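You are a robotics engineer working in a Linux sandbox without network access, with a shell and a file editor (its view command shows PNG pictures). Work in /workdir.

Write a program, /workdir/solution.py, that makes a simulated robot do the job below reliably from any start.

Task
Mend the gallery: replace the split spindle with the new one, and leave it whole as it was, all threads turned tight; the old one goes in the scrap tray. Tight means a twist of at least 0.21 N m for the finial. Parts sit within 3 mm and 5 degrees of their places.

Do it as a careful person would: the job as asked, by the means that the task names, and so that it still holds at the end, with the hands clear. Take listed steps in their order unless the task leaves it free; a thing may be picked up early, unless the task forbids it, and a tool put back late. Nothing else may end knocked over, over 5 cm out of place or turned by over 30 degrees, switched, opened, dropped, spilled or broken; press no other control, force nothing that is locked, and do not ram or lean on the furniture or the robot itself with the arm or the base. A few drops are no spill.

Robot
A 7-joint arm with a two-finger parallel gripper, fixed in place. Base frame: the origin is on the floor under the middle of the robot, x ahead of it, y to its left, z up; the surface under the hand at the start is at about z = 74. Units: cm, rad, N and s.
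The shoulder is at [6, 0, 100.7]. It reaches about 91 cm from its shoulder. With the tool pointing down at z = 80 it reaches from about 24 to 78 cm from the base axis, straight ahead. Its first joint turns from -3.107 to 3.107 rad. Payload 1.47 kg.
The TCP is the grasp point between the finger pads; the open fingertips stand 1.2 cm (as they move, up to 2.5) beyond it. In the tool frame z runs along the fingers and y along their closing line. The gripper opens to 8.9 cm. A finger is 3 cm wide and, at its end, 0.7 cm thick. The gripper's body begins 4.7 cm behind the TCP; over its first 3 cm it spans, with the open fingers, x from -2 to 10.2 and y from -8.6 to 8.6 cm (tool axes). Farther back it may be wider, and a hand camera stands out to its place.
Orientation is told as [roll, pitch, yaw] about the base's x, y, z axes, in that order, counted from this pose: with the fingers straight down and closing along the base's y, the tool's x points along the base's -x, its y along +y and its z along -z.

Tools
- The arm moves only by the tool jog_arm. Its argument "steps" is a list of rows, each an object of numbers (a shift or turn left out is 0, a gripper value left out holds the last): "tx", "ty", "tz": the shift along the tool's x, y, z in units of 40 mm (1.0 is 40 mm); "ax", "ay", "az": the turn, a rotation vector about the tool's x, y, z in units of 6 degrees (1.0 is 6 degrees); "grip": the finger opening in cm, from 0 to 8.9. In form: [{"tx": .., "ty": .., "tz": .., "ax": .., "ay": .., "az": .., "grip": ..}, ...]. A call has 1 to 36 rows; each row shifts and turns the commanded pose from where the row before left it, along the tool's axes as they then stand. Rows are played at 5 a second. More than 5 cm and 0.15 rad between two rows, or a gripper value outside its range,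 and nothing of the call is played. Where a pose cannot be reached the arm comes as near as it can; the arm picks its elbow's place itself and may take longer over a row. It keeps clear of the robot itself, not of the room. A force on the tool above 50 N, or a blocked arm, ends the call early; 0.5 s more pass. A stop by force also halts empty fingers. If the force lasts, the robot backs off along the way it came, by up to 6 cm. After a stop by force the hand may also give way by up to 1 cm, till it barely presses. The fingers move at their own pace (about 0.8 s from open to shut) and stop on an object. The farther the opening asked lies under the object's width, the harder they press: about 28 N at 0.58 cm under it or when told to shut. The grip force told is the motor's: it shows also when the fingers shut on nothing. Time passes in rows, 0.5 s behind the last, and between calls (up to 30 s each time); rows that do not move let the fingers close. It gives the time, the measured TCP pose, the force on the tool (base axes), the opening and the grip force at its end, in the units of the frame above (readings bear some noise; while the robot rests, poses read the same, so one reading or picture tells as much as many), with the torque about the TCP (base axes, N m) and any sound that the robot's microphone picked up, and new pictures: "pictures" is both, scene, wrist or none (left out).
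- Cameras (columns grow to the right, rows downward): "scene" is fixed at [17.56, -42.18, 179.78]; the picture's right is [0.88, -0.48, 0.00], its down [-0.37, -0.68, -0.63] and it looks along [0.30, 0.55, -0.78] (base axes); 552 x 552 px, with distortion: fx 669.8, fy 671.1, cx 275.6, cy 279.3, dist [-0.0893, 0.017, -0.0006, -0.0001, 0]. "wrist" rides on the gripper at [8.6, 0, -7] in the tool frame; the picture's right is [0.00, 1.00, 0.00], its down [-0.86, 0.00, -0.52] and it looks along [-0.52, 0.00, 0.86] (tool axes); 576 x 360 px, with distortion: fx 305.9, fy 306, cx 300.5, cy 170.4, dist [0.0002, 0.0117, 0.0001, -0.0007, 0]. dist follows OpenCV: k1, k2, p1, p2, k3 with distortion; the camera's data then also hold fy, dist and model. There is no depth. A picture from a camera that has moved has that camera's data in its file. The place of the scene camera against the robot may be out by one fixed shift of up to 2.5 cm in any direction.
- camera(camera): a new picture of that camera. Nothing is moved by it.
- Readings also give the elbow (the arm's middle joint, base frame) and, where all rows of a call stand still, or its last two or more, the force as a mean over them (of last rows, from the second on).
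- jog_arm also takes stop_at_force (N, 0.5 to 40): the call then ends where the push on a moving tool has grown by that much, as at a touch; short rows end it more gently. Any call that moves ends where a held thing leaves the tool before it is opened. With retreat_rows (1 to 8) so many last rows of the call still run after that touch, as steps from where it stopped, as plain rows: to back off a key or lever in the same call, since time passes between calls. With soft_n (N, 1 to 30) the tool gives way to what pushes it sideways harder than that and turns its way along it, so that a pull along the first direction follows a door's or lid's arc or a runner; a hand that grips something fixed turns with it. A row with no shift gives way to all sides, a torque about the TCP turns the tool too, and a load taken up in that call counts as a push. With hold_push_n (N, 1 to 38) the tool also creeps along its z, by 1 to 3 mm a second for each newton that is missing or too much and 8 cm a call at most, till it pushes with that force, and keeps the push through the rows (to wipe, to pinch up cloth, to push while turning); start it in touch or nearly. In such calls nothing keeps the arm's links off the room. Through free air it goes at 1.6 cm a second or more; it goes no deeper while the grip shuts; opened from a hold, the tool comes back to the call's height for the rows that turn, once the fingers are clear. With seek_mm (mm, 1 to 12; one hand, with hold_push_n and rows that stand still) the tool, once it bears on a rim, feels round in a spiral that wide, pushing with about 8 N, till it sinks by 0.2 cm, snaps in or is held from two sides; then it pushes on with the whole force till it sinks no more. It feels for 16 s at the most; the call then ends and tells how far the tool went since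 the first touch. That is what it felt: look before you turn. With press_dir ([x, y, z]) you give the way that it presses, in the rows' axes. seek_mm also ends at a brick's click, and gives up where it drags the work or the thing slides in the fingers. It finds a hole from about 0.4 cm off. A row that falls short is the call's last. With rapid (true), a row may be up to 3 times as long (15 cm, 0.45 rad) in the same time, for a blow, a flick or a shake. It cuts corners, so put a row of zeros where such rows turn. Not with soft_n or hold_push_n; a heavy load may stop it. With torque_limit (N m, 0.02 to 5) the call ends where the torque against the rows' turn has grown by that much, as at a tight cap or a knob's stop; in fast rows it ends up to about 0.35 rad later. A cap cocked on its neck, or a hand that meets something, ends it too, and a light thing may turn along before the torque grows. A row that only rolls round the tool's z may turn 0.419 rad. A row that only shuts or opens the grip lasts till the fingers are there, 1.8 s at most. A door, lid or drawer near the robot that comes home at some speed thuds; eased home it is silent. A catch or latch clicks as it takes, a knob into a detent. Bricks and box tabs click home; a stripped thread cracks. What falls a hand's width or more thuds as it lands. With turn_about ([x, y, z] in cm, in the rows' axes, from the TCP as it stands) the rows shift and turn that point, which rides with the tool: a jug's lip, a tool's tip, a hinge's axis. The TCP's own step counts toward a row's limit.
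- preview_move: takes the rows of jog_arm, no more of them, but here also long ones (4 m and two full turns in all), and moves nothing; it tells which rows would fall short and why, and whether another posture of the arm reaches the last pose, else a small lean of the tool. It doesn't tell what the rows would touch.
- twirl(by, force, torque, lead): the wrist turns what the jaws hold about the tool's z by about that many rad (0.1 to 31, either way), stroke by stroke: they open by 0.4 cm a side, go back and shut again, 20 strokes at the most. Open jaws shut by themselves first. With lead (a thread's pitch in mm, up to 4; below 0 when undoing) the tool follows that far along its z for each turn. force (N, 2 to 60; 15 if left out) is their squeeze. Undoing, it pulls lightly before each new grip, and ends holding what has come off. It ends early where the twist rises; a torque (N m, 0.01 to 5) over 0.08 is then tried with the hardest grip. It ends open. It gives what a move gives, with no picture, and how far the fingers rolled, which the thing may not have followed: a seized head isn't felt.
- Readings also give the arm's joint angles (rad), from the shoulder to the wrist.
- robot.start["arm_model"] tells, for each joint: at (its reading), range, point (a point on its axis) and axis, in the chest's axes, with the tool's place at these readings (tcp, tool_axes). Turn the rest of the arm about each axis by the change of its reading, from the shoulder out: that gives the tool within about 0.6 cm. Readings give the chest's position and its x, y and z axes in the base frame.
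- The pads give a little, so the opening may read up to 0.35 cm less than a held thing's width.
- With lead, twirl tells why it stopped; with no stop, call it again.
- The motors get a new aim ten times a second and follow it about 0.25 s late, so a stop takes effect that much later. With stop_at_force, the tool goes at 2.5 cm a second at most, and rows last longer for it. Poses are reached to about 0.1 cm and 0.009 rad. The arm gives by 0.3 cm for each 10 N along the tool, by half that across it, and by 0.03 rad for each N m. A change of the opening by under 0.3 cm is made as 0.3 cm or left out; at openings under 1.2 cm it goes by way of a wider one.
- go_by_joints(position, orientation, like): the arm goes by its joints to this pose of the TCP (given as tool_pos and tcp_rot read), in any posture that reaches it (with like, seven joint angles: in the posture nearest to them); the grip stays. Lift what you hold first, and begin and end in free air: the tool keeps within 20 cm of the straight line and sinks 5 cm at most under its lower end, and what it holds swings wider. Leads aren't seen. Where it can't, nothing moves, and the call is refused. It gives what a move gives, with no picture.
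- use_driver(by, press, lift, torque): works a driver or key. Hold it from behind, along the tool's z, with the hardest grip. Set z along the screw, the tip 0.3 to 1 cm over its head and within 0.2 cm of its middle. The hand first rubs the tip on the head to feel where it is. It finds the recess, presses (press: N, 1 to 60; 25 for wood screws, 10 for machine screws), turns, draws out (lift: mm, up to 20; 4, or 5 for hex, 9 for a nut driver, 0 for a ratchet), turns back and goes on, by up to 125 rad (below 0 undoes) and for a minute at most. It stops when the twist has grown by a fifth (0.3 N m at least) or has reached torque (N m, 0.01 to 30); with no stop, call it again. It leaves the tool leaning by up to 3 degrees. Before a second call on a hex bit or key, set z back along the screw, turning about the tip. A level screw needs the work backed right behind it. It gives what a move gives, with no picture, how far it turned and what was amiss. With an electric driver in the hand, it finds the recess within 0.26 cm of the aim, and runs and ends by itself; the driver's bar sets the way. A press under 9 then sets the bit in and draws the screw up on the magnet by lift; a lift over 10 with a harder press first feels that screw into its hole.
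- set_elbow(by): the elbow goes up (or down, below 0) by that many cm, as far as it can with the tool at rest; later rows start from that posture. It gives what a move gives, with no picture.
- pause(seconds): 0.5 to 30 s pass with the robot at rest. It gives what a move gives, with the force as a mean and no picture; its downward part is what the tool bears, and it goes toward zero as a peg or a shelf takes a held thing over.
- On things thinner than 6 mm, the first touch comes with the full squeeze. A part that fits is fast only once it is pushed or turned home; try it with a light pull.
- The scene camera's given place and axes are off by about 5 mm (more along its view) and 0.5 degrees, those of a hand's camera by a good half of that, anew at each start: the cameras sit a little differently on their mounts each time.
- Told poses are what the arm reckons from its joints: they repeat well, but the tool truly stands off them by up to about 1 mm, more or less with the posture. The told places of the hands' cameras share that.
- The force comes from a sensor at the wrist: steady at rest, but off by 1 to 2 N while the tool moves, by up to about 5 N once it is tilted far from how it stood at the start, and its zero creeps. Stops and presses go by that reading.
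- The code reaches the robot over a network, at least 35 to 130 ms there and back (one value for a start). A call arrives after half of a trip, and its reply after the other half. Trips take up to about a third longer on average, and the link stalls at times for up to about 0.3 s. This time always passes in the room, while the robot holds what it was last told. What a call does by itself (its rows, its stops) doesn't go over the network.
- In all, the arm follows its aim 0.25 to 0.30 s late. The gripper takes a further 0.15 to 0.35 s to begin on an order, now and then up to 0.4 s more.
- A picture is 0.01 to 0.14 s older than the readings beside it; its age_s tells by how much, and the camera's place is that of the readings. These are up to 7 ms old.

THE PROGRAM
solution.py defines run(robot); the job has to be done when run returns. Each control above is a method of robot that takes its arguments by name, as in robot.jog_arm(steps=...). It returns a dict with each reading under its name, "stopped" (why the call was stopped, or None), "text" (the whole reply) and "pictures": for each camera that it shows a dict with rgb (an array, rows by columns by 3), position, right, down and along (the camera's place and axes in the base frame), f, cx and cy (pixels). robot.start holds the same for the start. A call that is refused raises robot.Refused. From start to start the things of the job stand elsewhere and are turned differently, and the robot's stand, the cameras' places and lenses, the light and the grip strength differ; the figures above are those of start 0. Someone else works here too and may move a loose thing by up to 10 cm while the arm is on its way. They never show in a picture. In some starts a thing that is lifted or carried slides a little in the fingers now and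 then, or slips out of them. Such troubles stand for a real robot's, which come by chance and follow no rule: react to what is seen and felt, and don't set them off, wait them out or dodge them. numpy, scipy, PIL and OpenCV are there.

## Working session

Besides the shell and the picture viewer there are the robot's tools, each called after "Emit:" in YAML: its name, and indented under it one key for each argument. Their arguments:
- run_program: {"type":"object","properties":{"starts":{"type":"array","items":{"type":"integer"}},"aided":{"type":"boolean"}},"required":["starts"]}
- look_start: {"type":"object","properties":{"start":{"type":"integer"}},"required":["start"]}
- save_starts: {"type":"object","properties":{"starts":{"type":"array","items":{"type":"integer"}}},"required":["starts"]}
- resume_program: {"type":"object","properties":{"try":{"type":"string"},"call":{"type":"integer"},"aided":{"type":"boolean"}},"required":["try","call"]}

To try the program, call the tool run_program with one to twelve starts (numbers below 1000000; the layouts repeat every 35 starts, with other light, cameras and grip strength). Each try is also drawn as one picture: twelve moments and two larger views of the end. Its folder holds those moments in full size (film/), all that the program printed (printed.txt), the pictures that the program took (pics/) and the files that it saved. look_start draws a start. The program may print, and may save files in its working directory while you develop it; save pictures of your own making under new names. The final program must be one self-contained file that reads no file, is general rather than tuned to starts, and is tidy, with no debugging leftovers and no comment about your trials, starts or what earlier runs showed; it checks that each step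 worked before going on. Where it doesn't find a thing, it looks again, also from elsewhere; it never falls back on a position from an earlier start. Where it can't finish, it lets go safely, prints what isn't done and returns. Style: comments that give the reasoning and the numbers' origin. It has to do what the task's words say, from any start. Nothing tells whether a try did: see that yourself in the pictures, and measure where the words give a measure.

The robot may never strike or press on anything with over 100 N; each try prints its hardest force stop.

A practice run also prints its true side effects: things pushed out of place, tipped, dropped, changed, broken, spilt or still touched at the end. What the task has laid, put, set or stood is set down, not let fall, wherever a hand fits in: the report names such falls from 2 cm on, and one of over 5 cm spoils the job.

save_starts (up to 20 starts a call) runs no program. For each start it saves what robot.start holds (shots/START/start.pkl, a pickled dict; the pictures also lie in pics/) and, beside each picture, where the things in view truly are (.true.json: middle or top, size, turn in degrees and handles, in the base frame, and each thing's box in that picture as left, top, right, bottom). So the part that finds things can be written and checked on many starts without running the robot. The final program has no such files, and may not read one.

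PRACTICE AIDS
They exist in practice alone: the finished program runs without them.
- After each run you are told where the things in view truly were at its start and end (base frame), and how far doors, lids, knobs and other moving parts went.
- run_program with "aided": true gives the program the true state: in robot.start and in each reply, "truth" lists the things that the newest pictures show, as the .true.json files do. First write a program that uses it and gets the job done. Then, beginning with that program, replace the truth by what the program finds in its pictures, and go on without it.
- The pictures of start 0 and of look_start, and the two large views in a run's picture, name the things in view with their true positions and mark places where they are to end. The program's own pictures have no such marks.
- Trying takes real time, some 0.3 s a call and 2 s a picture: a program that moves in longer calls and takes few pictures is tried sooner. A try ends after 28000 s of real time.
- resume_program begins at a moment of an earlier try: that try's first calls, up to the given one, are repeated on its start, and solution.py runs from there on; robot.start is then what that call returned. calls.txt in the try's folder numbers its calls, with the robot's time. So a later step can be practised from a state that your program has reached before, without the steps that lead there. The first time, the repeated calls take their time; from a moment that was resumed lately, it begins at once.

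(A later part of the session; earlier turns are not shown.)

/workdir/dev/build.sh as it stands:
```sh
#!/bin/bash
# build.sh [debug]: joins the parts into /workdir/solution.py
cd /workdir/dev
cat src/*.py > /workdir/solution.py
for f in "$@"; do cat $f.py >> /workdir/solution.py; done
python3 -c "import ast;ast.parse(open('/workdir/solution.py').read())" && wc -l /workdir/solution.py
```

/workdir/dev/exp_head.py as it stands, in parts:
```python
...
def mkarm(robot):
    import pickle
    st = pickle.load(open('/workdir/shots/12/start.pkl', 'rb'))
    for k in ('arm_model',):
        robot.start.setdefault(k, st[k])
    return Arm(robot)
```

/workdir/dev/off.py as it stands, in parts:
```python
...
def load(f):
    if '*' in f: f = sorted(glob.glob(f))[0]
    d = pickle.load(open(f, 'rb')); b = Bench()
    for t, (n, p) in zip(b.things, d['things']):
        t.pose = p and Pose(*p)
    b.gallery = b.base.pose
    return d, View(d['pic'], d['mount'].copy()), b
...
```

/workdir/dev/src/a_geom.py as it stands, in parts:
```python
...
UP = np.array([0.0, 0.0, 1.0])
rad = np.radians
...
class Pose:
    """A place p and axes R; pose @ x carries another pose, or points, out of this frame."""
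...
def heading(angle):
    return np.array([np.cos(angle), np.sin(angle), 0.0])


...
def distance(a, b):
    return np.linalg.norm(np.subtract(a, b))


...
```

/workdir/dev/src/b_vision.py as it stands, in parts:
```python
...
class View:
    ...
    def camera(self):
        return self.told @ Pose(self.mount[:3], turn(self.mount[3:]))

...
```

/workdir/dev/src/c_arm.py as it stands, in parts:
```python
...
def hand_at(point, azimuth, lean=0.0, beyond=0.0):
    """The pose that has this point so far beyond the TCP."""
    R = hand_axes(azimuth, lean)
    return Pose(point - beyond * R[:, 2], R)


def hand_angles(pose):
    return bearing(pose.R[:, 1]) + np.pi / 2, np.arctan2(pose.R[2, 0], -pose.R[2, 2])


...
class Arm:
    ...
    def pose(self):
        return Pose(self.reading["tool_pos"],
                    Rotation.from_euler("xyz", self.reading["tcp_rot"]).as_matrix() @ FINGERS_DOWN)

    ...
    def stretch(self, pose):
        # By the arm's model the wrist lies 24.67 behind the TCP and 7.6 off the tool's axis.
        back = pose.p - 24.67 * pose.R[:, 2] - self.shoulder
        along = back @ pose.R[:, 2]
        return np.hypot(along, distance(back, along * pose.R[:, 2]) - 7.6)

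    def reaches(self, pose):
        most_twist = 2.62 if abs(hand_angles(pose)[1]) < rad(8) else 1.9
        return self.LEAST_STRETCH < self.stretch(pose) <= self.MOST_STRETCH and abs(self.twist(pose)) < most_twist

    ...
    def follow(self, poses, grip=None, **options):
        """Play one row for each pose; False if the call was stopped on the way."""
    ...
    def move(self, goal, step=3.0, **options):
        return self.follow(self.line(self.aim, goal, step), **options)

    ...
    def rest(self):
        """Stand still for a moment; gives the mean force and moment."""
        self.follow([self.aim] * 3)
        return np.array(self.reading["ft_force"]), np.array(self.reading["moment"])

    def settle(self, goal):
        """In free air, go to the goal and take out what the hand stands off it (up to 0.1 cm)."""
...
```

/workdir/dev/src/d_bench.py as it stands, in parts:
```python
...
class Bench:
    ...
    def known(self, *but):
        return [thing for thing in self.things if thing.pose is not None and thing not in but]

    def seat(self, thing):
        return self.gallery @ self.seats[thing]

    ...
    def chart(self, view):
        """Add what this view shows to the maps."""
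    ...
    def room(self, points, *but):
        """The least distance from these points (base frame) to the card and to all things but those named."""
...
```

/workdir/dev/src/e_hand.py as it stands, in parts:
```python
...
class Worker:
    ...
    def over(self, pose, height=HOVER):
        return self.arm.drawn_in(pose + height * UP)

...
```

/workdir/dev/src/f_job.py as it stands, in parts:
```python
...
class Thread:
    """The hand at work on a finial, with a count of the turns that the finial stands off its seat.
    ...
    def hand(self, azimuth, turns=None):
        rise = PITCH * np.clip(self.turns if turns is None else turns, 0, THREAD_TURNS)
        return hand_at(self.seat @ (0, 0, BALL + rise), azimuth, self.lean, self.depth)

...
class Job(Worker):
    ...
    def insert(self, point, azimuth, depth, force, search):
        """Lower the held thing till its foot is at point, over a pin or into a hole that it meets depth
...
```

```bash
cd /workdir/dev; grep -l "seek" *.py; grep -n "seek" *.py | head; cat exp_head.py exp1.py off.py vm.py; cd ../runs; ls 022_start20 | head -50; sed -n 500,525p 022_start20/log.txt | cut -c1-200
```

```text
np.set_printoptions(precision=2, suppress=True, linewidth=200)
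def yaw_of(robot, arm):
    r = robot.camera(camera='wrist')
    t = min([t for t in r['truth'] if t['name'] == 'finial'], key=lambda t: distance(t['centre'], arm.pose.p))
    return t['yaw'], t['centre'][2]
def mkarm(robot):
    import pickle
    st = pickle.load(open('/workdir/shots/12/start.pkl', 'rb'))
    for k in ('arm_model',):
        robot.start.setdefault(k, st[k])
    return Arm(robot)
def run(robot):
    arm = mkarm(robot)
    ball = np.array([48.0, 16.0, 86.3]); az0 = arm.outward(ball)
    robot.camera(camera='wrist')
    def yaw():
        return min([t for t in arm.reading['truth'] if t['name'] == 'finial'], key=lambda t: distance(t['centre'], arm.pose.p))['yaw']
    def H(a, lean, b, x):
        R = hand_axes(a, rad(lean)); return Pose(ball - R @ (x, 0, b), R)
    def swing(a, e, step, c):
        n = int(np.ceil(abs(e - a) / step))
        arm.follow([H(x, *c) for x in np.linspace(a, e, n + 1)[1:]])
    def goto(a, c):
        arm.grip(3.8); arm.aim = arm.pose; arm.move(H(a, *c) + 0.6 * UP); arm.settle(H(a, *c))
    c = (0, 0.1, 0); a = az0; goto(a, c); z = arm.rest()[1][2]; arm.grip(0); out = []
    for k in range(70):
        a += 0.02; arm.follow([H(a, *c)]); out.append(f"{100*(arm.reading['moment'][2]-z):.0f}@{yaw():.0f}")
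    print(' '.join(out))
    def loosen():
        for k in range(8):
            y = yaw()
            if y > -60: break
            c = (0, 0.0, 0); goto(az0 + 0.1 * k, c); arm.grip(0); swing(az0 + 0.1 * k, az0 + 0.1 * k + rad(-45 - y), 0.2, c)
        return k, yaw()
    for c in ((0, 1.0, 0), (0, 0.1, 0), (0, 1.0, -0.9), (0, 1.0, 0.9), (24, 0.55, 0), (24, 0.6, -1.0)):
        ys = [loosen()]
        goto(az0 + 0.6, c); arm.grip(0); swing(az0 + 0.6, az0 - 0.8, 0.12, c); ys.append(yaw())
        for k in range(7):
            a = az0 + 0.3 - rad(5) * k
            goto(a, c); arm.grip(0); g = arm.gap; swing(a, a - 0.3, 0.06, c)
            ys.append((round((np.degrees(a) - yaw()) % 30), g, yaw()))
        print(c, ys)
    arm.grip(4)
import sys, pickle, glob
sys.path.insert(0, '/workdir')
from solution import *
np.set_printoptions(precision=2, suppress=True, linewidth=200)
def load(f):
    if '*' in f: f = sorted(glob.glob(f))[0]
    d = pickle.load(open(f, 'rb')); b = Bench()
    for t, (n, p) in zip(b.things, d['things']):
        t.pose = p and Pose(*p)
    b.gallery = b.base.pose
    return d, View(d['pic'], d['mount'].copy()), b
def rgb_of(d, v):
    return cv2.undistort(np.asarray(d['pic']['rgb'], np.uint8), v.K, np.array(d['pic'].get('dist', [0] * 5), float))[..., ::-1].copy()
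def overlay(d, v, pieces, pose, colour, S=2, im=None):
    if im is None: im = cv2.resize(rgb_of(d, v), None, fx=S, fy=S, interpolation=cv2.INTER_CUBIC)
    pts, nrm = v.outline(pieces, pose); px = v.project(pts)[0]
    off, found = v.edges(px, nrm, 3, colour)
    for p, o, f in zip(px, off, found):
        cv2.circle(im, tuple(np.round((p + 0.5) * S - 0.5).astype(int)), 1, (0, 255, 0) if f and abs(o) < 1.3 else (0, 255, 255) if f else (0, 0, 255), -1)
    return im
import sys,pickle,cv2,numpy as np
def vm(files,cols,scale,out='/tmp/m.png'):
    ims=[]
    for f in files:
        d=pickle.load(open(f,'rb')); im=np.asarray(d['pic']['rgb'])[...,::-1].astype(np.uint8)
        s=min(576/im.shape[1],360/im.shape[0]); im=cv2.resize(im,None,fx=s,fy=s)
        c=np.zeros((360,576,3),np.uint8); c[:im.shape[0],:im.shape[1]]=im
        c=cv2.resize(c,None,fx=scale,fy=scale,interpolation=cv2.INTER_CUBIC)
        p=f.split('/'); cv2.putText(c,p[-2][-9:]+' '+p[-1][:4]+' '+p[-1][-22:-4],(4,14),0,0.45,(0,255,255),1); ims.append(c)
    while len(ims)%cols: ims.append(ims[0]*0)
    cv2.imwrite(out,np.vstack([np.hstack(ims[i:i+cols]) for i in range(0,len(ims),cols)]))
if __name__=='__main__': vm(sys.argv[3:],int(sys.argv[1]),float(sys.argv[2]))
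calls.txt
film
film.png
log.txt
pics
printed.txt
solution.py
v000_survey_find_gallery.pkl
v001_survey.pkl
v002_survey.pkl
v003_survey.pkl
v004_survey.pkl
v005_survey.pkl
v006_pick_out_split.pkl
v007_scrap_find_look_down_on.pkl
v008_scrap__note.pkl
v009_fit_spare_take_find_look_down_on.pkl
v010_fit_spare_take.pkl
v011_fit_spare_insert__note.pkl
v012_put_on_take_plank_take_find_look_down_on.pkl
v013_put_on_take_plank_take.pkl
v014_put_on_insert__note.pkl
v015_put_on_take_plank_take_find_look_down_on.pkl
v016_put_on_take_plank_take.pkl
v017_put_on_insert__note.pkl
v018_screw_on_take_find_look_down_on.pkl
v019_screw_on_take.pkl
v020_screw_on_take_find_look_down_on.pkl
v021_screw_on_take.pkl
v022_screw_on_insert__note.pkl
v023_screw_on_take_find_look_down_on.pkl
v024_screw_on_take.pkl
v025_screw_on_insert__note.pkl
v026__note.pkl
v027__note.pkl
v028_screw_on_take_find_look_down_on.pkl
v029_screw_on_take.pkl
v030_screw_on_insert__note.pkl
v031_.pkl
> insert 345 622.500
  #346 jog_arm 25  628.200 [72.8, -16.17, 90.08] F [-0.9, -0.4, 0.5] M [0.06, -0.15, 0.01] gap 2.730 28.200 q [-0.3, 0.9, 0.1, 0.9, -0.1, 1.3, -2.5] 
NOTE arrived ([72.9, -16.2, 89.4], -5.0, 1)
  #347 jog_arm 3  629.400 [72.8, -16.15, 90.12] F [-0.6, -0.4, 0.3] M [0.07, -0.1, 0.01] gap 2.730 27.800 q [-0.3, 0.9, 0.1, 0.9, -0.1, 1.3, -2.5] 
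  #348 picture v025_screw_on_insert__note
  #349 jog_arm 21 {'stop_at_force': 3} 633.100 [72.83, -16.17, 87.72] F [-1.0, -0.3, 1.0] M [0.06, -0.12, 0.02] gap 2.730 28.100 q [-0.3, 0.9, 0.1, 1.0, -0.1, 1.3, -2.5] ["stopped in row 16: the force
NOTE sounded 0.080 ([72.9, -16.1, 87.0], -5.0, 1)
  #350 jog_arm 1  633.900 [72.81, -16.15, 88.15] F [-0.8, -0.2, 0.1] M [0.04, -0.12, 0.02] gap 2.730 28.300 q [-0.3, 0.9, 0.1, 1.0, -0.1, 1.3, -2.5] 
  #351 jog_arm 1  634.700 [73.41, -15.61, 88.17] F [-0.8, -0.6, 0.3] M [0.09, -0.13, 0.01] gap 2.730 27.700 q [-0.3, 0.9, 0.1, 0.9, -0.1, 1.3, -2.5] 
  #352 jog_arm 3  636.000 [73.42, -15.61, 88.12] F [-0.9, -0.6, 0.2] M [0.1, -0.15, 0.02] gap 2.730 27.700 q [-0.3, 0.9, 0.1, 0.9, -0.1, 1.3, -2.5] 
  #353 jog_arm 1  636.800 [73.54, -15.62, 88.12] F [-0.6, -0.7, 0.3] M [0.11, -0.09, 0.01] gap 2.730 28.700 q [-0.3, 0.9, 0.1, 0.9, -0.1, 1.3, -2.5] 
  #354 jog_arm 3  637.900 [73.54, -15.61, 88.14] F [-0.7, -0.5, 0.2] M [0.08, -0.12, 0.01] gap 2.730 28.100 q [-0.3, 0.9, 0.1, 0.9, -0.1, 1.3, -2.5] 
  #355 jog_arm 1  638.700 [73.35, -15.71, 88.08] F [-0.5, -0.4, 0.3] M [0.06, -0.09, 0.02] gap 2.730 27.700 q [-0.3, 0.9, 0.1, 0.9, -0.1, 1.3, -2.5] 
  #356 jog_arm 8 {'stop_at_force': 3} 640.300 [73.43, -15.64, 87.67] F [-0.7, -0.1, 1.0] M [0.09, -0.11, 0.02] gap 2.730 28.100 q [-0.3, 0.9, 0.1, 0.9, -0.1, 1.3, -2.5] ["stopped in row 5: the force o
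NOTE insert 0.550 0.000 0.000 ([73.5, -15.6, 87.0], -5.0, 1)
INSERT finial 0.550 0.000 0.000
  #357 jog_arm 1  641.100 [73.41, -15.68, 88.12] F [-0.6, -0.6, 0.3] M [0.1, -0.1, 0.02] gap 2.730 28.000 q [-0.3, 0.9, 0.1, 0.9, -0.1, 1.3, -2.5] 
  #358 jog_arm 1  641.900 [73.5, -15.82, 88.14] F [-0.9, -0.6, 0.4] M [0.09, -0.14, 0.02] gap 2.730 27.800 q [-0.3, 0.9, 0.1, 0.9, -0.1, 1.3, -2.5] 
  #359 jog_arm 3  643.100 [73.49, -15.81, 88.13] F [-1.0, -0.3, 0.6] M [0.05, -0.16, 0.02] gap 2.730 28.100 q [-0.3, 0.9, 0.1, 0.9, -0.1, 1.3, -2.5] 
  #360 jog_arm 1  643.900 [73.59, -15.76, 88.09] F [-0.7, -0.4, 0.6] M [0.06, -0.13, 0.01] gap 2.730 27.700 q [-0.3, 0.9, 0.1, 0.9, -0.1, 1.3, -2.5] 
  #361 jog_arm 3  645.100 [73.6, -15.76, 88.12] F [-0.6, -0.5, 0.4] M [0.08, -0.11, 0.01] gap 2.730 27.700 q [-0.3, 0.9, 0.1, 0.9, -0.1, 1.3, -2.5] 
  #362 jog_arm 1  645.900 [73.62, -15.76, 88.15] F [-0.6, -0.3, 0.3] M [0.04, -0.1, 0.03] gap 2.730 27.600 q [-0.3, 0.9, 0.1, 0.9, -0.1, 1.3, -2.5] 
  #363 jog_arm 8 {'stop_at_force': 3} 647.400 [73.55, -15.82, 87.73] F [-0.7, -0.4, 1.3] M [0.07, -0.06, 0.02] gap 2.730 28.000 q [-0.3, 0.9, 0.1, 0.9, -0.1, 1.3, -2.5] ["stopped in row 5: the force o
NOTE insert 0.610 -0.170 0.000 ([73.6, -15.8, 87.1], -5.0, 0)
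INSERT finial 0.610 -0.170 0.000
  #364 jog_arm 1  648.300 [73.59, -15.82, 88.12] F [-0.7, -0.3, -0.2] M [0.06, -0.12, 0.02] gap 2.730 27.900 q [-0.3, 0.9, 0.1, 0.9, -0.1, 1.3, -2.5] 
```

```bash
cd /workdir/dev; cat > exp1.py <<'EOF'
def text(r): return [l[:260] for l in r['text'].split('\n') if l.split(':')[0] not in ('t','tool_pos','tcp_rot','ft_force','moment','finger_gap','grip_force','joint angles','elbow','chest position','chest axes','pictures','mean force') and not l.startswith('joints allow')]
def run(robot):
    arm = mkarm(robot); arm.opening = 0
    robot.camera(camera='wrist')
    def tr():
        t = min([t for t in arm.reading['truth'] if t['name'] == 'finial'], key=lambda t: distance(t['centre'], arm.pose.p)); return t['centre'], t['tilt']
    top = hand_at(np.array([73.48, -15.65, 88.15]), *hand_angles(arm.pose))
    print(np.degrees(hand_angles(arm.pose)))
    for k, (r, a, push, mm) in enumerate([(0.2, 0, 5, 4), (0.2, 2, 5, 4), (0.3, 4, 5, 4), (0.4, 1, 5, 6), (0.6, 3, 5, 8), (0.0, 0, 5, 4), (0.25, 5, 3, 4), (0.25, 2.5, 8, 4)]):
        p = top + r * heading(a)
        arm.move(p); arm.move(p + -1.5 * UP, step=0.2, stop_at_force=3); t0 = arm.reading['t']; z0 = arm.pose.p
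        arm.reading = robot.jog_arm(steps=[{}] * 2, hold_push_n=push, seek_mm=mm, pictures='none')
        print(r, a, push, mm, 'from', z0, 'to', arm.pose.p, round(arm.reading['t'] - t0, 1), arm.reading['ft_force'], arm.reading['stopped'], text(arm.reading), tr(), np.degrees(hand_angles(arm.pose)))
        arm.aim = arm.pose
        ok = arm.move(Pose(np.r_[arm.pose.p[:2], 88.15], arm.aim.R), step=0.3, stop_at_force=8); print('  up', ok, arm.pose.p, tr())
EOF
./build.sh exp_head exp1
```

```text
1205 /workdir/solution.py
```

Emit:
resume_program:
  try: "022_start20"
  call: 351
  aided: true

```text
start 20: the program ran to its end; ended at 727 s after 33 calls; force stops 0; side effects: gallery finial1 is still touched; picture: runs/023_start20/film.png
truly, at the start (base frame, cm): spindle middle [70.0, -19.1, 78.5], turned -135.0 degrees; spindle middle [66.5, -22.6, 78.5], turned -135.0 degrees; spindle middle [62.9, -26.2, 78.5], turned -135.0 degrees; spindle middle [87.1, -12.4, 78.7], turned -151.0 degrees; spindle middle [55.9, -33.2, 78.5], turned -135.0 degrees; top rail middle [62.9, -26.2, 82.0], turned -135.0 degrees; capping middle [62.9, -26.2, 83.2], turned -135.0 degrees; finial middle [73.5, -15.6, 85.7], turned -135.0 degrees; finial middle [52.3, -36.8, 85.7], turned -135.0 degrees; split spindle middle [59.4, -29.7, 78.5], turned -135.0 degrees; scrap tray top [44.5, -50.2, 74.4], turned -135.0 degrees
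truly, at the end (base frame, cm): spindle middle [70.0, -19.1, 78.5], turned -135.0 degrees; spindle middle [66.5, -22.6, 78.5], turned -135.0 degrees; spindle middle [62.9, -26.2, 78.5], turned -135.0 degrees; spindle middle [59.4, -29.7, 78.5], turned 173.0 degrees; top rail middle [62.9, -26.3, 82.0], turned -135.0 degrees; capping middle [62.9, -26.2, 83.2], turned -135.0 degrees; finial middle [73.4, -15.6, 87.8], turned 2.0 degrees; finial middle [52.3, -36.8, 85.7], turned -23.0 degrees; split spindle middle [43.2, -49.0, 75.3], turned -135.0 degrees; scrap tray top [44.6, -50.3, 74.4], turned -135.0 degrees; spindle block middle [87.1, -12.4, 75.2], turned -146.0 degrees; leaflet middle [74.1, -52.5, 87.3], turned -140.0 degrees
s held from two sides; the commanded pose is now the measured one ['the tool went since the first touch: [0.02, 0.4, -0.73]', 'stopped in row 2: it sank and bears again, or is held from two sides; the commanded pose is now the measured one'] ([73.5, -15.6, 86.3], 0) [130.04  -0.29]
  up False [ 73.45 -15.5   86.85] ([73.5, -15.6, 86.3], 0)
0.4 1 5 6 from [ 73.66 -15.38  87.56] to [ 73.38 -15.44  86.85] 6.3 [-0.9, -1.3, 0.9] stopped in row 2: it sank and bears again, or is held from two sides; the commanded pose is now the measured one ['the tool went since the first touch: [-0.31, -0.08, -0.71]', 'stopped in row 2: it sank and bears again, or is held from two sides; the commanded pose is now the measured one'] ([73.5, -15.6, 86.3], 0) [129.81  -0.4 ]
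  up True [ 73.31 -15.36  87.92] ([73.5, -15.5, 87.4], 0)
0.6 3 5 8 from [ 72.78 -15.48  87.57] to [ 72.85 -16.46  87.49] 17.2 [0.1, 1.2, 4.8] None ['the tool went since the first touch: [0.03, -0.98, -0.07]'] ([73.0, -16.5, 87.0], 1) [130.21  -0.29]
  up True [ 72.66 -16.63  87.7 ] ([72.8, -16.7, 87.3], 0)
0.0 0 5 4 from [ 73.29 -15.82  87.53] to [ 73.38 -15.46  86.79] 6.9 [-0.7, -1.5, 0.6] stopped in row 2: it sank and bears again, or is held from two sides; the commanded pose is now the measured one ['the tool went since the first touch: [0.07, 0.39, -0.72]', 'stopped in row 2: it sank and bears again, or is held from two sides; the commanded pose is now the measured one'] ([73.5, -15.6, 86.3], 0) [130.09  -0.17]
  up False [ 73.36 -15.41  86.82] ([73.5, -15.5, 86.5], 1)
0.25 5 3 4 from [ 73.59 -15.89  87.33] to [ 73.38 -15.42  86.63] 6.8 [-0.5, -1.2, 1.4] stopped in row 2: it sank and bears again, or is held from two sides; the commanded pose is now the measured one ['the tool went since the first touch: [-0.23, 0.47, -0.69]', 'stopped in row 2: it sank and bears again, or is held from two sides; the commanded pose is now the measured one'] ([73.5, -15.6, 86.3], 0) [130.1   -0.11]
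  up False [ 73.37 -15.44  86.54] ([73.5, -15.6, 86.3], 0)
0.25 2.5 8 4 from [ 73.37 -15.51  87.3 ] to [ 73.33 -15.38  86.52] 3.4 [0.2, -0.5, 1.4] stopped in row 2: it sank and bears again, or is held from two sides; the commanded pose is now the measured one ['the tool went since the first touch: [-0.09, 0.18, -0.75]', 'stopped in row 2: it sank and bears again, or is held from two sides; the commanded pose is now the measured one'] ([73.5, -15.6, 86.3], 0) [130.1  -0.4]
  up True [ 73.23 -15.38  87.97] ([73.4, -15.6, 87.8], 0)
```

```bash
cd /workdir/runs; cat 023_start20/printed.txt | sed 's/stopped in row 2: it sank and bears again, or is held from two sides; the commanded pose is now the measured one/SANK/g' | cut -c1-300
```

```text
[130.1   -0.11]
0.2 0 5 4 from [ 73.64 -15.65  87.72] to [ 73.49 -15.56  87.02] 3.8 [-1.0, 0.1, 0.7] SANK ['the tool went since the first touch: [-0.17, 0.09, -0.71]', 'SANK'] ([73.5, -15.6, 86.3], 0) [130.5   -0.23]
  up True [ 73.49 -15.61  88.17] ([73.5, -15.6, 87.5], 0)
0.2 2 5 4 from [ 73.46 -15.54  87.05] to [ 73.45 -15.53  87.04] 4.5 [0.2, -0.5, 1.0] SANK ['the tool went since the first touch: [-0.01, 0.01, -0.01]', 'SANK'] ([73.5, -15.6, 86.3], 0) [129.41  -0.52]
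  up False [ 73.45 -15.53  86.97] ([73.5, -15.6, 86.3], 0)
0.3 4 5 4 from [ 73.38 -15.93  87.68] to [ 73.43 -15.51  86.96] 6.9 [0.1, -0.9, 0.9] SANK ['the tool went since the first touch: [0.02, 0.4, -0.73]', 'SANK'] ([73.5, -15.6, 86.3], 0) [130.04  -0.29]
  up False [ 73.45 -15.5   86.85] ([73.5, -15.6, 86.3], 0)
0.4 1 5 6 from [ 73.66 -15.38  87.56] to [ 73.38 -15.44  86.85] 6.3 [-0.9, -1.3, 0.9] SANK ['the tool went since the first touch: [-0.31, -0.08, -0.71]', 'SANK'] ([73.5, -15.6, 86.3], 0) [129.81  -0.4 ]
  up True [ 73.31 -15.36  87.92] ([73.5, -15.5, 87.4], 0)
0.6 3 5 8 from [ 72.78 -15.48  87.57] to [ 72.85 -16.46  87.49] 17.2 [0.1, 1.2, 4.8] None ['the tool went since the first touch: [0.03, -0.98, -0.07]'] ([73.0, -16.5, 87.0], 1) [130.21  -0.29]
  up True [ 72.66 -16.63  87.7 ] ([72.8, -16.7, 87.3], 0)
0.0 0 5 4 from [ 73.29 -15.82  87.53] to [ 73.38 -15.46  86.79] 6.9 [-0.7, -1.5, 0.6] SANK ['the tool went since the first touch: [0.07, 0.39, -0.72]', 'SANK'] ([73.5, -15.6, 86.3], 0) [130.09  -0.17]
  up False [ 73.36 -15.41  86.82] ([73.5, -15.5, 86.5], 1)
0.25 5 3 4 from [ 73.59 -15.89  87.33] to [ 73.38 -15.42  86.63] 6.8 [-0.5, -1.2, 1.4] SANK ['the tool went since the first touch: [-0.23, 0.47, -0.69]', 'SANK'] ([73.5, -15.6, 86.3], 0) [130.1   -0.11]
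  up False [ 73.37 -15.44  86.54] ([73.5, -15.6, 86.3], 0)
0.25 2.5 8 4 from [ 73.37 -15.51  87.3 ] to [ 73.33 -15.38  86.52] 3.4 [0.2, -0.5, 1.4] SANK ['the tool went since the first touch: [-0.09, 0.18, -0.75]', 'SANK'] ([73.5, -15.6, 86.3], 0) [130.1  -0.4]
  up True [ 73.23 -15.38  87.97] ([73.4, -15.6, 87.8], 0)
```

```bash
cd /workdir/dev; cat > exp1.py <<'EOF'
def text(r): return [l[:100].replace('stopped in row 2: it sank and bears again, or is held from two sides; the commanded pose is now the', 'SANK').replace('the tool went since the first touch','') for l in r['text'].split('\n') if l.split(':')[0] not in ('t','tool_pos','tcp_rot','ft_force','moment','finger_gap','grip_force','joint angles','elbow','chest position','chest axes','pictures','mean force') and not l.startswith('joints allow')]
def run(robot):
    arm = mkarm(robot); arm.opening = 0
    robot.camera(camera='wrist')
    def tr():
        t = min([t for t in arm.reading['truth'] if t['name'] == 'top rail'], key=lambda t: distance(t['centre'], arm.pose.p)); return t['centre'], t['yaw'], t['tilt']
    az = hand_angles(arm.pose)[0]
    print(np.degrees(hand_angles(arm.pose)))
    for k, (r, a, dy, push, mm) in enumerate([(0.2, 0, 0, 5, 4), (0.2, 2, 0, 5, 4), (0.3, 4, 0, 5, 4), (0.0, 0, 0.3, 5, 4), (0.15, 1, -0.3, 5, 4), (0.0, 0, 0.6, 5, 4), (0.15, 1, -0.6, 5, 4)]):
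        p = hand_at(np.array([53.0, 36.05, 88.2]) + r * heading(a), np.round(az / (np.pi / 2)) * np.pi / 2 + rad(dy))
        arm.settle(p); arm.move(p + -0.7 * UP, step=0.1, stop_at_force=3); t0 = arm.reading['t']; z0 = arm.pose.p; tr0 = tr()
        arm.reading = robot.jog_arm(steps=[{}] * 2, hold_push_n=push, seek_mm=mm, pictures='none')
        print(r, a, dy, 'from', z0, tr0, 'to', arm.pose.p, round(arm.reading['t'] - t0, 1), arm.reading['ft_force'], arm.reading['moment'], text(arm.reading), tr(), np.degrees(hand_angles(arm.pose)))
        arm.aim = arm.pose
        ok = arm.move(Pose(np.r_[arm.pose.p[:2], 88.2], arm.aim.R), step=0.3, stop_at_force=8); print('  up', ok, arm.pose.p, tr())
        if not ok: break
EOF
./build.sh exp_head exp1; grep -n "fit_spare\|sounded\|NOTE insert" ../runs/022_start6/log.txt | head; sed -n '/> insert 17/,/NOTE insert/p' ../runs/022_start6/log.txt | cut -c1-150 | head -30
```

```text
1206 /workdir/solution.py
233:> fit_spare 163 326.200
238:  #166 picture v009_fit_spare_take_find_look_down_on
243:  #169 picture v010_fit_spare_take
262:  #181 picture v011_fit_spare_insert__note
264:NOTE sounded -0.010 ([53.0, 31.8, 80.1], -120.0, 0)
272:NOTE insert 0.010 0.000 0.000 ([53.0, 31.0, 78.5], -120.0, 0)
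329:NOTE sounded 0.120 ([52.2, 36.0, 85.7], -90.0, 0)
340:NOTE insert 1.800 0.000 0.000 ([52.9, 35.9, 83.9], -90.0, 6)
351:NOTE insert 1.740 -0.170 0.000 ([53.0, 35.9, 83.9], -90.0, 7)
> insert 178 347.300
  #179 jog_arm 19  351.800 [52.94, 31.78, 85.29] F [0.0, -0.1, -0.2] M [0.04, 0.0, 0.01] gap 1.590 27.600 q [-1.5, -0.6, 2.1, 2.1, 0.5, 0.4, 0.4] 
NOTE arrived ([52.9, 31.8, 82.5], -120.0, 0)
  #180 jog_arm 3  352.900 [52.93, 31.82, 85.31] F [-0.3, -0.3, -0.1] M [0.06, -0.03, 0.02] gap 1.590 27.800 q [-1.5, -0.6, 2.1, 2.1, 0.5, 0.4, 0.4] 
  #181 picture v011_fit_spare_insert__note
  #182 jog_arm 21 {'stop_at_force': 3} 356.600 [52.99, 31.78, 82.87] F [-0.2, -0.3, 0.6] M [0.07, 0.02, 0.02] gap 1.590 28.000 q [-1.6, -0.6, 2.2, 2.1
NOTE sounded -0.010 ([53.0, 31.8, 80.1], -120.0, 0)
  #183 jog_arm 1  357.300 [52.96, 31.78, 83.31] F [0.0, -0.3, -0.2] M [0.06, 0.01, 0.02] gap 1.590 28.200 q [-1.5, -0.6, 2.2, 2.1, 0.5, 0.4, 0.4] 
  #184 jog_arm 1  358.100 [52.96, 31.01, 83.29] F [-0.3, -0.9, -0.2] M [0.15, -0.04, 0.05] gap 1.590 28.000 q [-1.5, -0.6, 2.2, 2.2, 0.5, 0.3, 0.4] 
  #185 jog_arm 3  359.200 [52.96, 31.04, 83.28] F [-0.3, -0.8, -0.3] M [0.13, -0.05, 0.05] gap 1.590 27.600 q [-1.5, -0.6, 2.2, 2.2, 0.5, 0.3, 0.4] 
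  #186 jog_arm 1  360.000 [52.96, 31.04, 83.29] F [-0.4, -0.7, -0.2] M [0.12, -0.05, 0.04] gap 1.590 27.600 q [-1.5, -0.6, 2.2, 2.2, 0.5, 0.3, 0.4] 
  #187 jog_arm 3  361.100 [52.96, 31.03, 83.28] F [-0.4, -0.7, -0.1] M [0.12, -0.05, 0.04] gap 1.590 27.900 q [-1.5, -0.6, 2.2, 2.2, 0.5, 0.3, 0.4] 
  #188 jog_arm 1  361.900 [53.0, 30.95, 83.3] F [-0.2, -0.4, 0.1] M [0.07, -0.01, 0.03] gap 1.590 27.900 q [-1.5, -0.6, 2.2, 2.2, 0.5, 0.4, 0.4] 
  #189 jog_arm 13 {'stop_at_force': 3} 365.100 [53.02, 30.96, 81.28] F [0.2, 0.0, 0.7] M [0.09, -0.02, 0.02] gap 1.590 27.900 q [-1.6, -0.6, 2.2, 2.2,
NOTE insert 0.010 0.000 0.000 ([53.0, 31.0, 78.5], -120.0, 0)
```

Emit:
resume_program:
  try: "022_start6"
  call: 228
  aided: true

```text
start 6: the program ran to its end; ended at 498 s after 33 calls; force stops 0; side effects: gallery rail is still touched; picture: runs/024_start6/film.png
truly, at the start (base frame, cm): spindle middle [53.0, 46.0, 78.5], turned -90.0 degrees; spindle middle [53.0, 41.0, 78.5], turned -90.0 degrees; spindle middle [53.0, 36.0, 78.5], turned -90.0 degrees; spindle middle [62.6, 56.3, 78.7], turned -75.0 degrees; spindle middle [53.0, 26.0, 78.5], turned -90.0 degrees; top rail middle [53.0, 36.0, 82.0], turned -90.0 degrees; capping middle [53.0, 36.0, 83.2], turned -90.0 degrees; finial middle [53.0, 51.0, 85.7], turned -90.0 degrees; finial middle [53.0, 21.0, 85.7], turned -90.0 degrees; split spindle middle [53.0, 31.0, 78.5], turned -90.0 degrees; scrap tray top [57.0, 6.0, 74.4], turned -90.0 degrees; scrap tray middle [57.0, 6.0, 75.7], turned -90.0 degrees
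truly, at the end (base frame, cm): spindle middle [53.0, 41.0, 78.5], turned -90.0 degrees; spindle middle [53.0, 36.0, 78.5], turned -90.0 degrees; top rail middle [53.0, 35.9, 82.2], turned -90.0 degrees; capping middle [34.9, 30.0, 74.6], turned -90.0 degrees; finial middle [40.9, 52.9, 75.9], turned -94.0 degrees; finial middle [42.0, 6.9, 75.9], turned -116.0 degrees; split spindle middle [55.4, 6.0, 75.3], turned -90.0 degrees; scrap tray top [57.1, 6.0, 74.4], turned -90.0 degrees; spindle block middle [62.6, 56.3, 75.2], turned -70.0 degrees; leaflet middle [82.5, 26.0, 87.3], turned -100.0 degrees; scrap tray middle [57.1, 6.0, 75.7], turned -90.0 degrees
[90.39  0.  ]
0.2 0 0 from [53.16 36.13 87.77] ([53.1, 36.1, 85.7], -90.0, 0) to [53.02 35.99 84.1 ] 5.9 [-0.5, -0.2, 0.7] [0.09, 0.03, 0.01] [': [-0.13, -0.15, -3.66]', 'SANK '] ([53.0, 35.9, 82.0], -90.0, 0) [89.47 -0.92]
  up True [53.05 36.08 88.3 ] ([53.0, 36.0, 86.2], -90.0, 0)
0.2 2 0 from [52.92 36.22 87.94] ([52.9, 36.2, 85.8], -90.0, 1) to [53.   36.07 84.08] 6.7 [0.1, -0.8, -0.3] [0.08, 0.02, 0.0] [': [0.09, -0.18, -3.7]', 'SANK '] ([53.0, 36.1, 82.0], -90.0, 0) [89.88  1.03]
  up True [53.06 36.06 88.2 ] ([53.0, 36.1, 86.1], -90.0, 0)
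0.3 4 0 from [52.82 35.8  87.78] ([52.8, 35.8, 85.7], -90.0, 0) to [52.79 35.78 86.  ] 5.9 [-0.6, -0.8, 1.0] [-0.04, -0.03, -0.02] [': [-0.05, -0.09, -1.77]', 'SANK '] ([52.8, 35.9, 83.9], -89.0, 7) [90.95  4.7 ]
  up True [52.83 35.76 88.24] ([52.8, 35.9, 86.2], -89.0, 7)
0.0 0 0.3 from [53.   36.05 87.42] ([53.0, 36.0, 85.4], -90.0, 2) to [53.02 36.21 83.88] 20.6 [-1.6, 3.0, 5.2] [-0.07, 0.06, -0.66] [': [0.0, 0.16, -0.19]'] ([53.0, 35.9, 82.0], -90.0, 0) [90.68  0.11]
  up False [53.04 36.18 84.05] ([53.0, 35.9, 82.2], -90.0, 0)
```

```bash
cd /workdir/dev; cat > exp1.py <<'EOF'
def text(r): return [l[:130].replace('stopped in row 2: it sank and bears again, or is held from two sides; the commanded pose is now the measured one', 'SANK').replace('the tool went since the first touch','') for l in r['text'].split('\n') if l.split(':')[0] not in ('t','tool_pos','tcp_rot','ft_force','moment','finger_gap','grip_force','joint angles','elbow','chest position','chest axes','pictures','mean force') and not l.startswith('joints allow')]
def run(robot):
    arm = mkarm(robot); arm.opening = 0
    robot.camera(camera='wrist')
    def tr():
        t = min([t for t in arm.reading['truth'] if t['name'] == 'spindle'], key=lambda t: distance(t['centre'], arm.pose.p)); return t['centre'], t['yaw'], t['tilt']
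    az, lean = hand_angles(arm.pose)
    print(np.degrees(hand_angles(arm.pose)))
    for k, (r, a, push, mm) in enumerate([(0.0, 0, 4, 5), (0.3, 0, 4, 5), (0.3, 3.14, 4, 5), (0.3, 1.57, 4, 5), (0.45, 0, 4, 6), (0.45, 3.14, 4, 6), (0.45, -1.57, 4, 6), (0.7, 0, 4, 6)]):
        p = hand_at(np.array([53.0, 31.0, 83.4]) + r * heading(a), az, lean)
        arm.settle(p); arm.move(p + -3 * UP, step=0.2, stop_at_force=3); t0 = arm.reading['t']; z0 = arm.pose.p; tr0 = tr()
        arm.reading = robot.jog_arm(steps=[{}] * 2, hold_push_n=push, seek_mm=mm, pictures='none')
        print(r, a, 'from', z0, tr0, 'to', arm.pose.p, round(arm.reading['t'] - t0, 1), arm.reading['ft_force'], text(arm.reading), tr(), np.degrees(hand_angles(arm.pose)))
        arm.aim = arm.pose
        ok = arm.move(Pose(np.r_[arm.pose.p[:2], 83.4], arm.aim.R), step=0.3, stop_at_force=8); print('  up', ok, arm.pose.p, tr())
        if not ok: break
EOF
./build.sh exp_head exp1
```

```text
1206 /workdir/solution.py
```

Emit:
resume_program:
  try: "022_start6"
  call: 188
  aided: true

```text
start 6: the program ran to its end; ended at 514 s after 65 calls; force stops 0; side effects: gallery spindle4 is still touched; picture: runs/025_start6/film.png
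truly, at the start (base frame, cm): spindle middle [53.0, 46.0, 78.5], turned -90.0 degrees; spindle middle [53.0, 41.0, 78.5], turned -90.0 degrees; spindle middle [53.0, 36.0, 78.5], turned -90.0 degrees; spindle middle [62.6, 56.3, 78.7], turned -75.0 degrees; spindle middle [53.0, 26.0, 78.5], turned -90.0 degrees; top rail middle [53.0, 36.0, 82.0], turned -90.0 degrees; capping middle [53.0, 36.0, 83.2], turned -90.0 degrees; finial middle [53.0, 51.0, 85.7], turned -90.0 degrees; finial middle [53.0, 21.0, 85.7], turned -90.0 degrees; split spindle middle [53.0, 31.0, 78.5], turned -90.0 degrees; scrap tray top [57.0, 6.0, 74.4], turned -90.0 degrees; scrap tray middle [57.0, 6.0, 75.7], turned -90.0 degrees
truly, at the end (base frame, cm): spindle middle [53.0, 46.0, 78.5], turned -90.0 degrees; spindle middle [53.0, 41.0, 78.5], turned -90.0 degrees; spindle middle [53.0, 36.0, 78.5], turned -90.0 degrees; spindle middle [54.7, 31.0, 80.4], turned -122.0 degrees; spindle middle [53.0, 26.0, 78.5], turned -90.0 degrees; top rail middle [42.9, 30.0, 74.6], turned -90.0 degrees; finial middle [40.9, 52.9, 75.9], turned -94.0 degrees; finial middle [42.0, 6.9, 75.9], turned -116.0 degrees; split spindle middle [55.4, 6.0, 75.3], turned -90.0 degrees; scrap tray top [57.1, 6.0, 74.4], turned -90.0 degrees; scrap tray middle [57.1, 6.0, 75.7], turned -90.0 degrees; leaflet middle [82.5, 26.0, 87.3], turned -100.0 degrees; spindle block middle [62.6, 56.3, 75.2], turned -70.0 degrees
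[-0.21 24.18]
0.0 0 from [53.01 31.02 81.28] ([53.0, 31.0, 78.5], -120.0, 0) to [53.23 31.01 81.31] 17.2 [-7.5, 1.6, 1.7] [': [0.19, -0.01, 0.04]'] ([53.1, 31.0, 78.5], -117.0, 2) [ 3.9  21.77]
  up True [53.65 30.63 83.46] ([53.5, 30.6, 80.6], -120.0, 4)
0.3 0 from [53.32 30.99 82.92] ([53.3, 31.0, 80.1], -123.0, 2) to [53.39 31.01 82.12] 5.3 [-1.0, 0.0, 0.8] [': [0.09, 0.01, -0.72]', 'SANK'] ([53.3, 31.0, 79.3], -123.0, 4) [ 0.56 22.4 ]
  up True [53.43 30.98 83.44] ([53.3, 31.0, 80.6], -123.0, 4)
0.3 3.14 from [52.71 31.08 82.93] ([52.6, 31.1, 80.1], -124.0, 3) to [53.35 30.93 82.04] 9.9 [-1.0, -0.4, 1.1] [': [0.65, -0.16, -0.88]', 'SANK'] ([53.2, 30.9, 79.2], -123.0, 4) [ 0.98 22.69]
  up True [53.39 30.94 83.41] ([53.3, 30.9, 80.6], -123.0, 4)
0.3 1.57 from [53.01 31.28 82.96] ([53.0, 31.3, 80.1], -124.0, 3) to [53.3  31.04 81.99] 6.0 [-0.6, -0.4, -0.2] [': [0.26, -0.24, -0.94]', 'SANK'] ([53.2, 31.0, 79.2], -124.0, 3) [-0.06 22.81]
  up True [53.28 31.07 83.41] ([53.2, 31.0, 80.6], -124.0, 4)
0.45 0 from [53.48 31.03 82.94] ([53.4, 31.0, 80.1], -124.0, 2) to [54.58 30.81 82.94] 17.2 [-1.1, -2.0, 5.1] [': [1.01, -0.2, 0.0]'] ([54.5, 30.7, 80.1], -123.0, 2) [ 1.06 23.9 ]
  up True [54.49 30.96 83.14] ([54.5, 30.9, 80.3], -123.0, 2)
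0.45 3.14 from [52.62 31.04 82.95] ([52.6, 31.0, 80.1], -124.0, 2) to [53.37 31.05 82.06] 10.5 [-1.3, -0.2, -0.6] [': [0.72, 0.01, -0.88]', 'SANK'] ([53.2, 31.0, 79.2], -124.0, 4) [ 0.24 21.89]
  up True [53.41 31.14 83.45] ([53.3, 31.1, 80.6], -124.0, 4)
0.45 -1.57 from [53.02 30.59 82.94] ([53.0, 30.6, 80.1], -124.0, 2) to [53.27 30.9  81.95] 5.7 [-0.2, 0.1, 0.0] [': [0.19, 0.28, -1.01]', 'SANK'] ([53.2, 30.9, 79.1], -124.0, 3) [-0.32 22.98]
  up True [53.33 30.87 83.39] ([53.2, 30.9, 80.6], -124.0, 3)
0.7 0 from [53.68 31.03 82.96] ([53.6, 31.0, 80.1], -124.0, 2) to [54.8  30.94 82.96] 17.1 [-0.4, 1.0, 1.6] [': [1.05, -0.08, 0.0]'] ([54.7, 30.9, 80.1], -122.0, 3) [ 1.85 23.21]
  up True [54.8  30.95 83.27] ([54.7, 31.0, 80.4], -122.0, 3)
```

```bash
cd /workdir/runs; python3 ../dev/vm.py 3 1 022_start{6,10,14}/v*fit_spare_insert* 022_start{6,10,14}/v*scrap__note* 022_start6/v018* 022_start20/v022* 022_start6/v019*; ls 022_start6 | grep pkl | tail -22 | head -8
```

```text
v021_put_on_take_plank_take_find_look_down_on.pkl
v022_put_on_take_plank_take_find.pkl
v023_put_on_take_plank_take_find.pkl
v024_put_on_take_plank_take_find_look_down_on.pkl
v025_put_on_take_plank_take_find.pkl
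v026_put_on_take_plank_take_find_look_down_on.pkl
v027_put_on_take_plank_take_find.pkl
v028_put_on_take_plank_take_find.pkl
```

View /tmp/m.png

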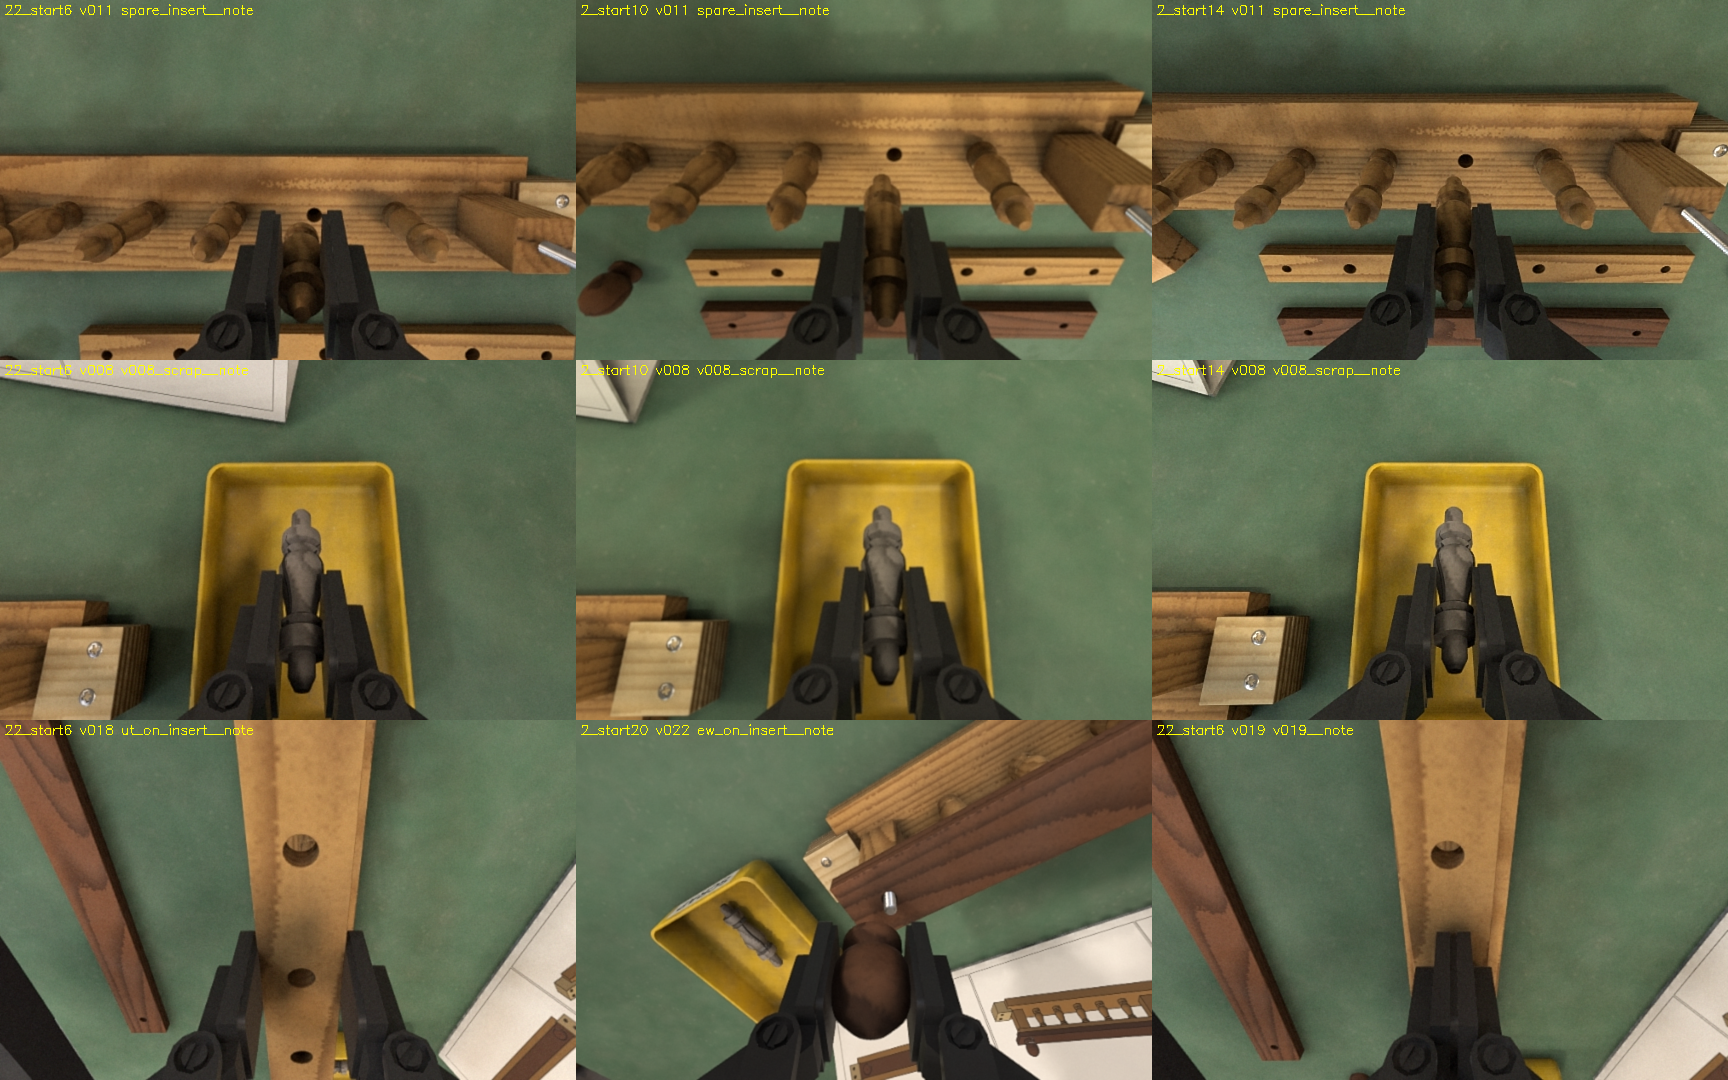

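```bash
cd /workdir/dev; ./build.sh; cat > /tmp/t11.py <<'EOF'
import sys; sys.path.insert(0,'/workdir/dev')
from off import *
import pickle
d,v,b=load('/workdir/runs/022_start11/v006*')
st=pickle.load(open('/workdir/shots/11/start.pkl','rb'))
class R: start=st
j=Job(R); j.bench=b
for f in sorted(glob.glob('/workdir/runs/022_start11/v00[0-5]*')): b.chart(load(f)[1])
for fin in b.finials:
    t=Thread(j.arm,b.seat(fin)); g=t.hand(t.least)
    print(np.degrees(t.lean), g.p, j.arm.reaches(g), j.arm.stretch(g), j.room([g],4.53,fin), j.arm.reaches(j.over(g)), j.room([j.over(g)],4.53,fin))
    for o in b.known(fin):
        print('   ',o.name, j.room([g],4.53,*[x for x in b.things if x is not o]))
EOF
python3 /tmp/t11.py
cat > exp1.py <<'EOF'
def run(robot):
    arm = mkarm(robot); arm.opening = 0
    robot.camera(camera='wrist')
    def tr():
        t = min([t for t in arm.reading['truth'] if t['name'] == 'top rail'], key=lambda t: distance(t['centre'], arm.pose.p)); return t['centre'], t['yaw'], t['tilt']
    az = np.pi / 2; C = np.array([53.0, 36.03, 87.8])
    for k, (r, a, dy) in enumerate([(0, 0, 0), (0.2, 0, 0), (0.2, 1.57, 0), (0.2, 3.14, 0), (0.2, 4.7, 0), (0.0, 0, 0.4), (0.12, 1, -0.4), (0.3, 2.3, 0), (0.3, 5.5, 0.2), (0.0, 0, 0.8), (0.4, 1.57, 0)]):
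        rim = hand_at(C + (0.8, 0, 0), az)
        arm.move(rim + 2.5 * UP); arm.move(rim + -1.5 * UP, step=0.2, stop_at_force=6); z = arm.pose.p[2]; arm.move(rim + (z - C[2] + 0.4) * UP)
        p = hand_at(np.r_[C[:2], z] + r * heading(a), az + rad(dy))
        arm.settle(p + 0.4 * UP); f0 = arm.rest()[0]; tr0 = tr()
        angles = np.arange(1, 31) * 2 * np.pi / 10
        path = [p + 0.17 * heading(t) + (-0.02 * t) * UP for t in angles] + [p + -0.6 * UP]
        ok = arm.follow(path, stop_at_force=14); z1 = arm.pose.p - p.p; f, m = arm.rest()
        side = (f - f0) * [1, 1, 0]
        print(r, a, dy, 'touch', z, tr0, ok, 'stirred', z1, f - f0, m, tr())
        goal = p + (arm.pose.p - p.p) * [1, 1, 0] + -3.7 * UP
        ok = arm.move(goal + -0.5 * UP, step=0.2, stop_at_force=6); print('    sunk', round(arm.pose.p[2] - goal.p[2], 2), tr())
        ok = arm.move(goal + 6 * UP, step=0.3, stop_at_force=8); print('    up', ok, tr())
        if not ok: break
EOF
./build.sh exp_head exp1
```

```text
1179 /workdir/solution.py
0.0 [47.88 20.89 86.49] True 40.575912623472995 0.2999999999999716 True 4.976152644539378
    base 1.8979186341243823
    spindle 21.682985185199062
    spindle 16.769214374788948
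    spindle 11.882726670696275
    spindle 7.154846994403491
    spindle 2.9465297596591964
    top rail 1.4999999999999745
    capping 0.2999999999999716
    finial 23.86301678555083
    new spindle 29.086298828124992
    spindle block 29.086298828124992
    scrap tray 9.422955389797995
0.0 [47.87 50.89 86.49] True 59.23192667408755 0.3559145108956654 True 5.001298502767706
    base 1.9629026246319015
    spindle 3.856953987960846
    spindle 8.201432080287164
    spindle 12.977242869434793
    spindle 17.87607833997794
    spindle 22.818841362824735
    top rail 1.651721127240023
    capping 0.3559145108956654
    finial 24.692499999999992
    new spindle 12.56241653018216
    spindle block 12.14113782088112
    scrap tray 24.692499999999992
1210 /workdir/solution.py
```

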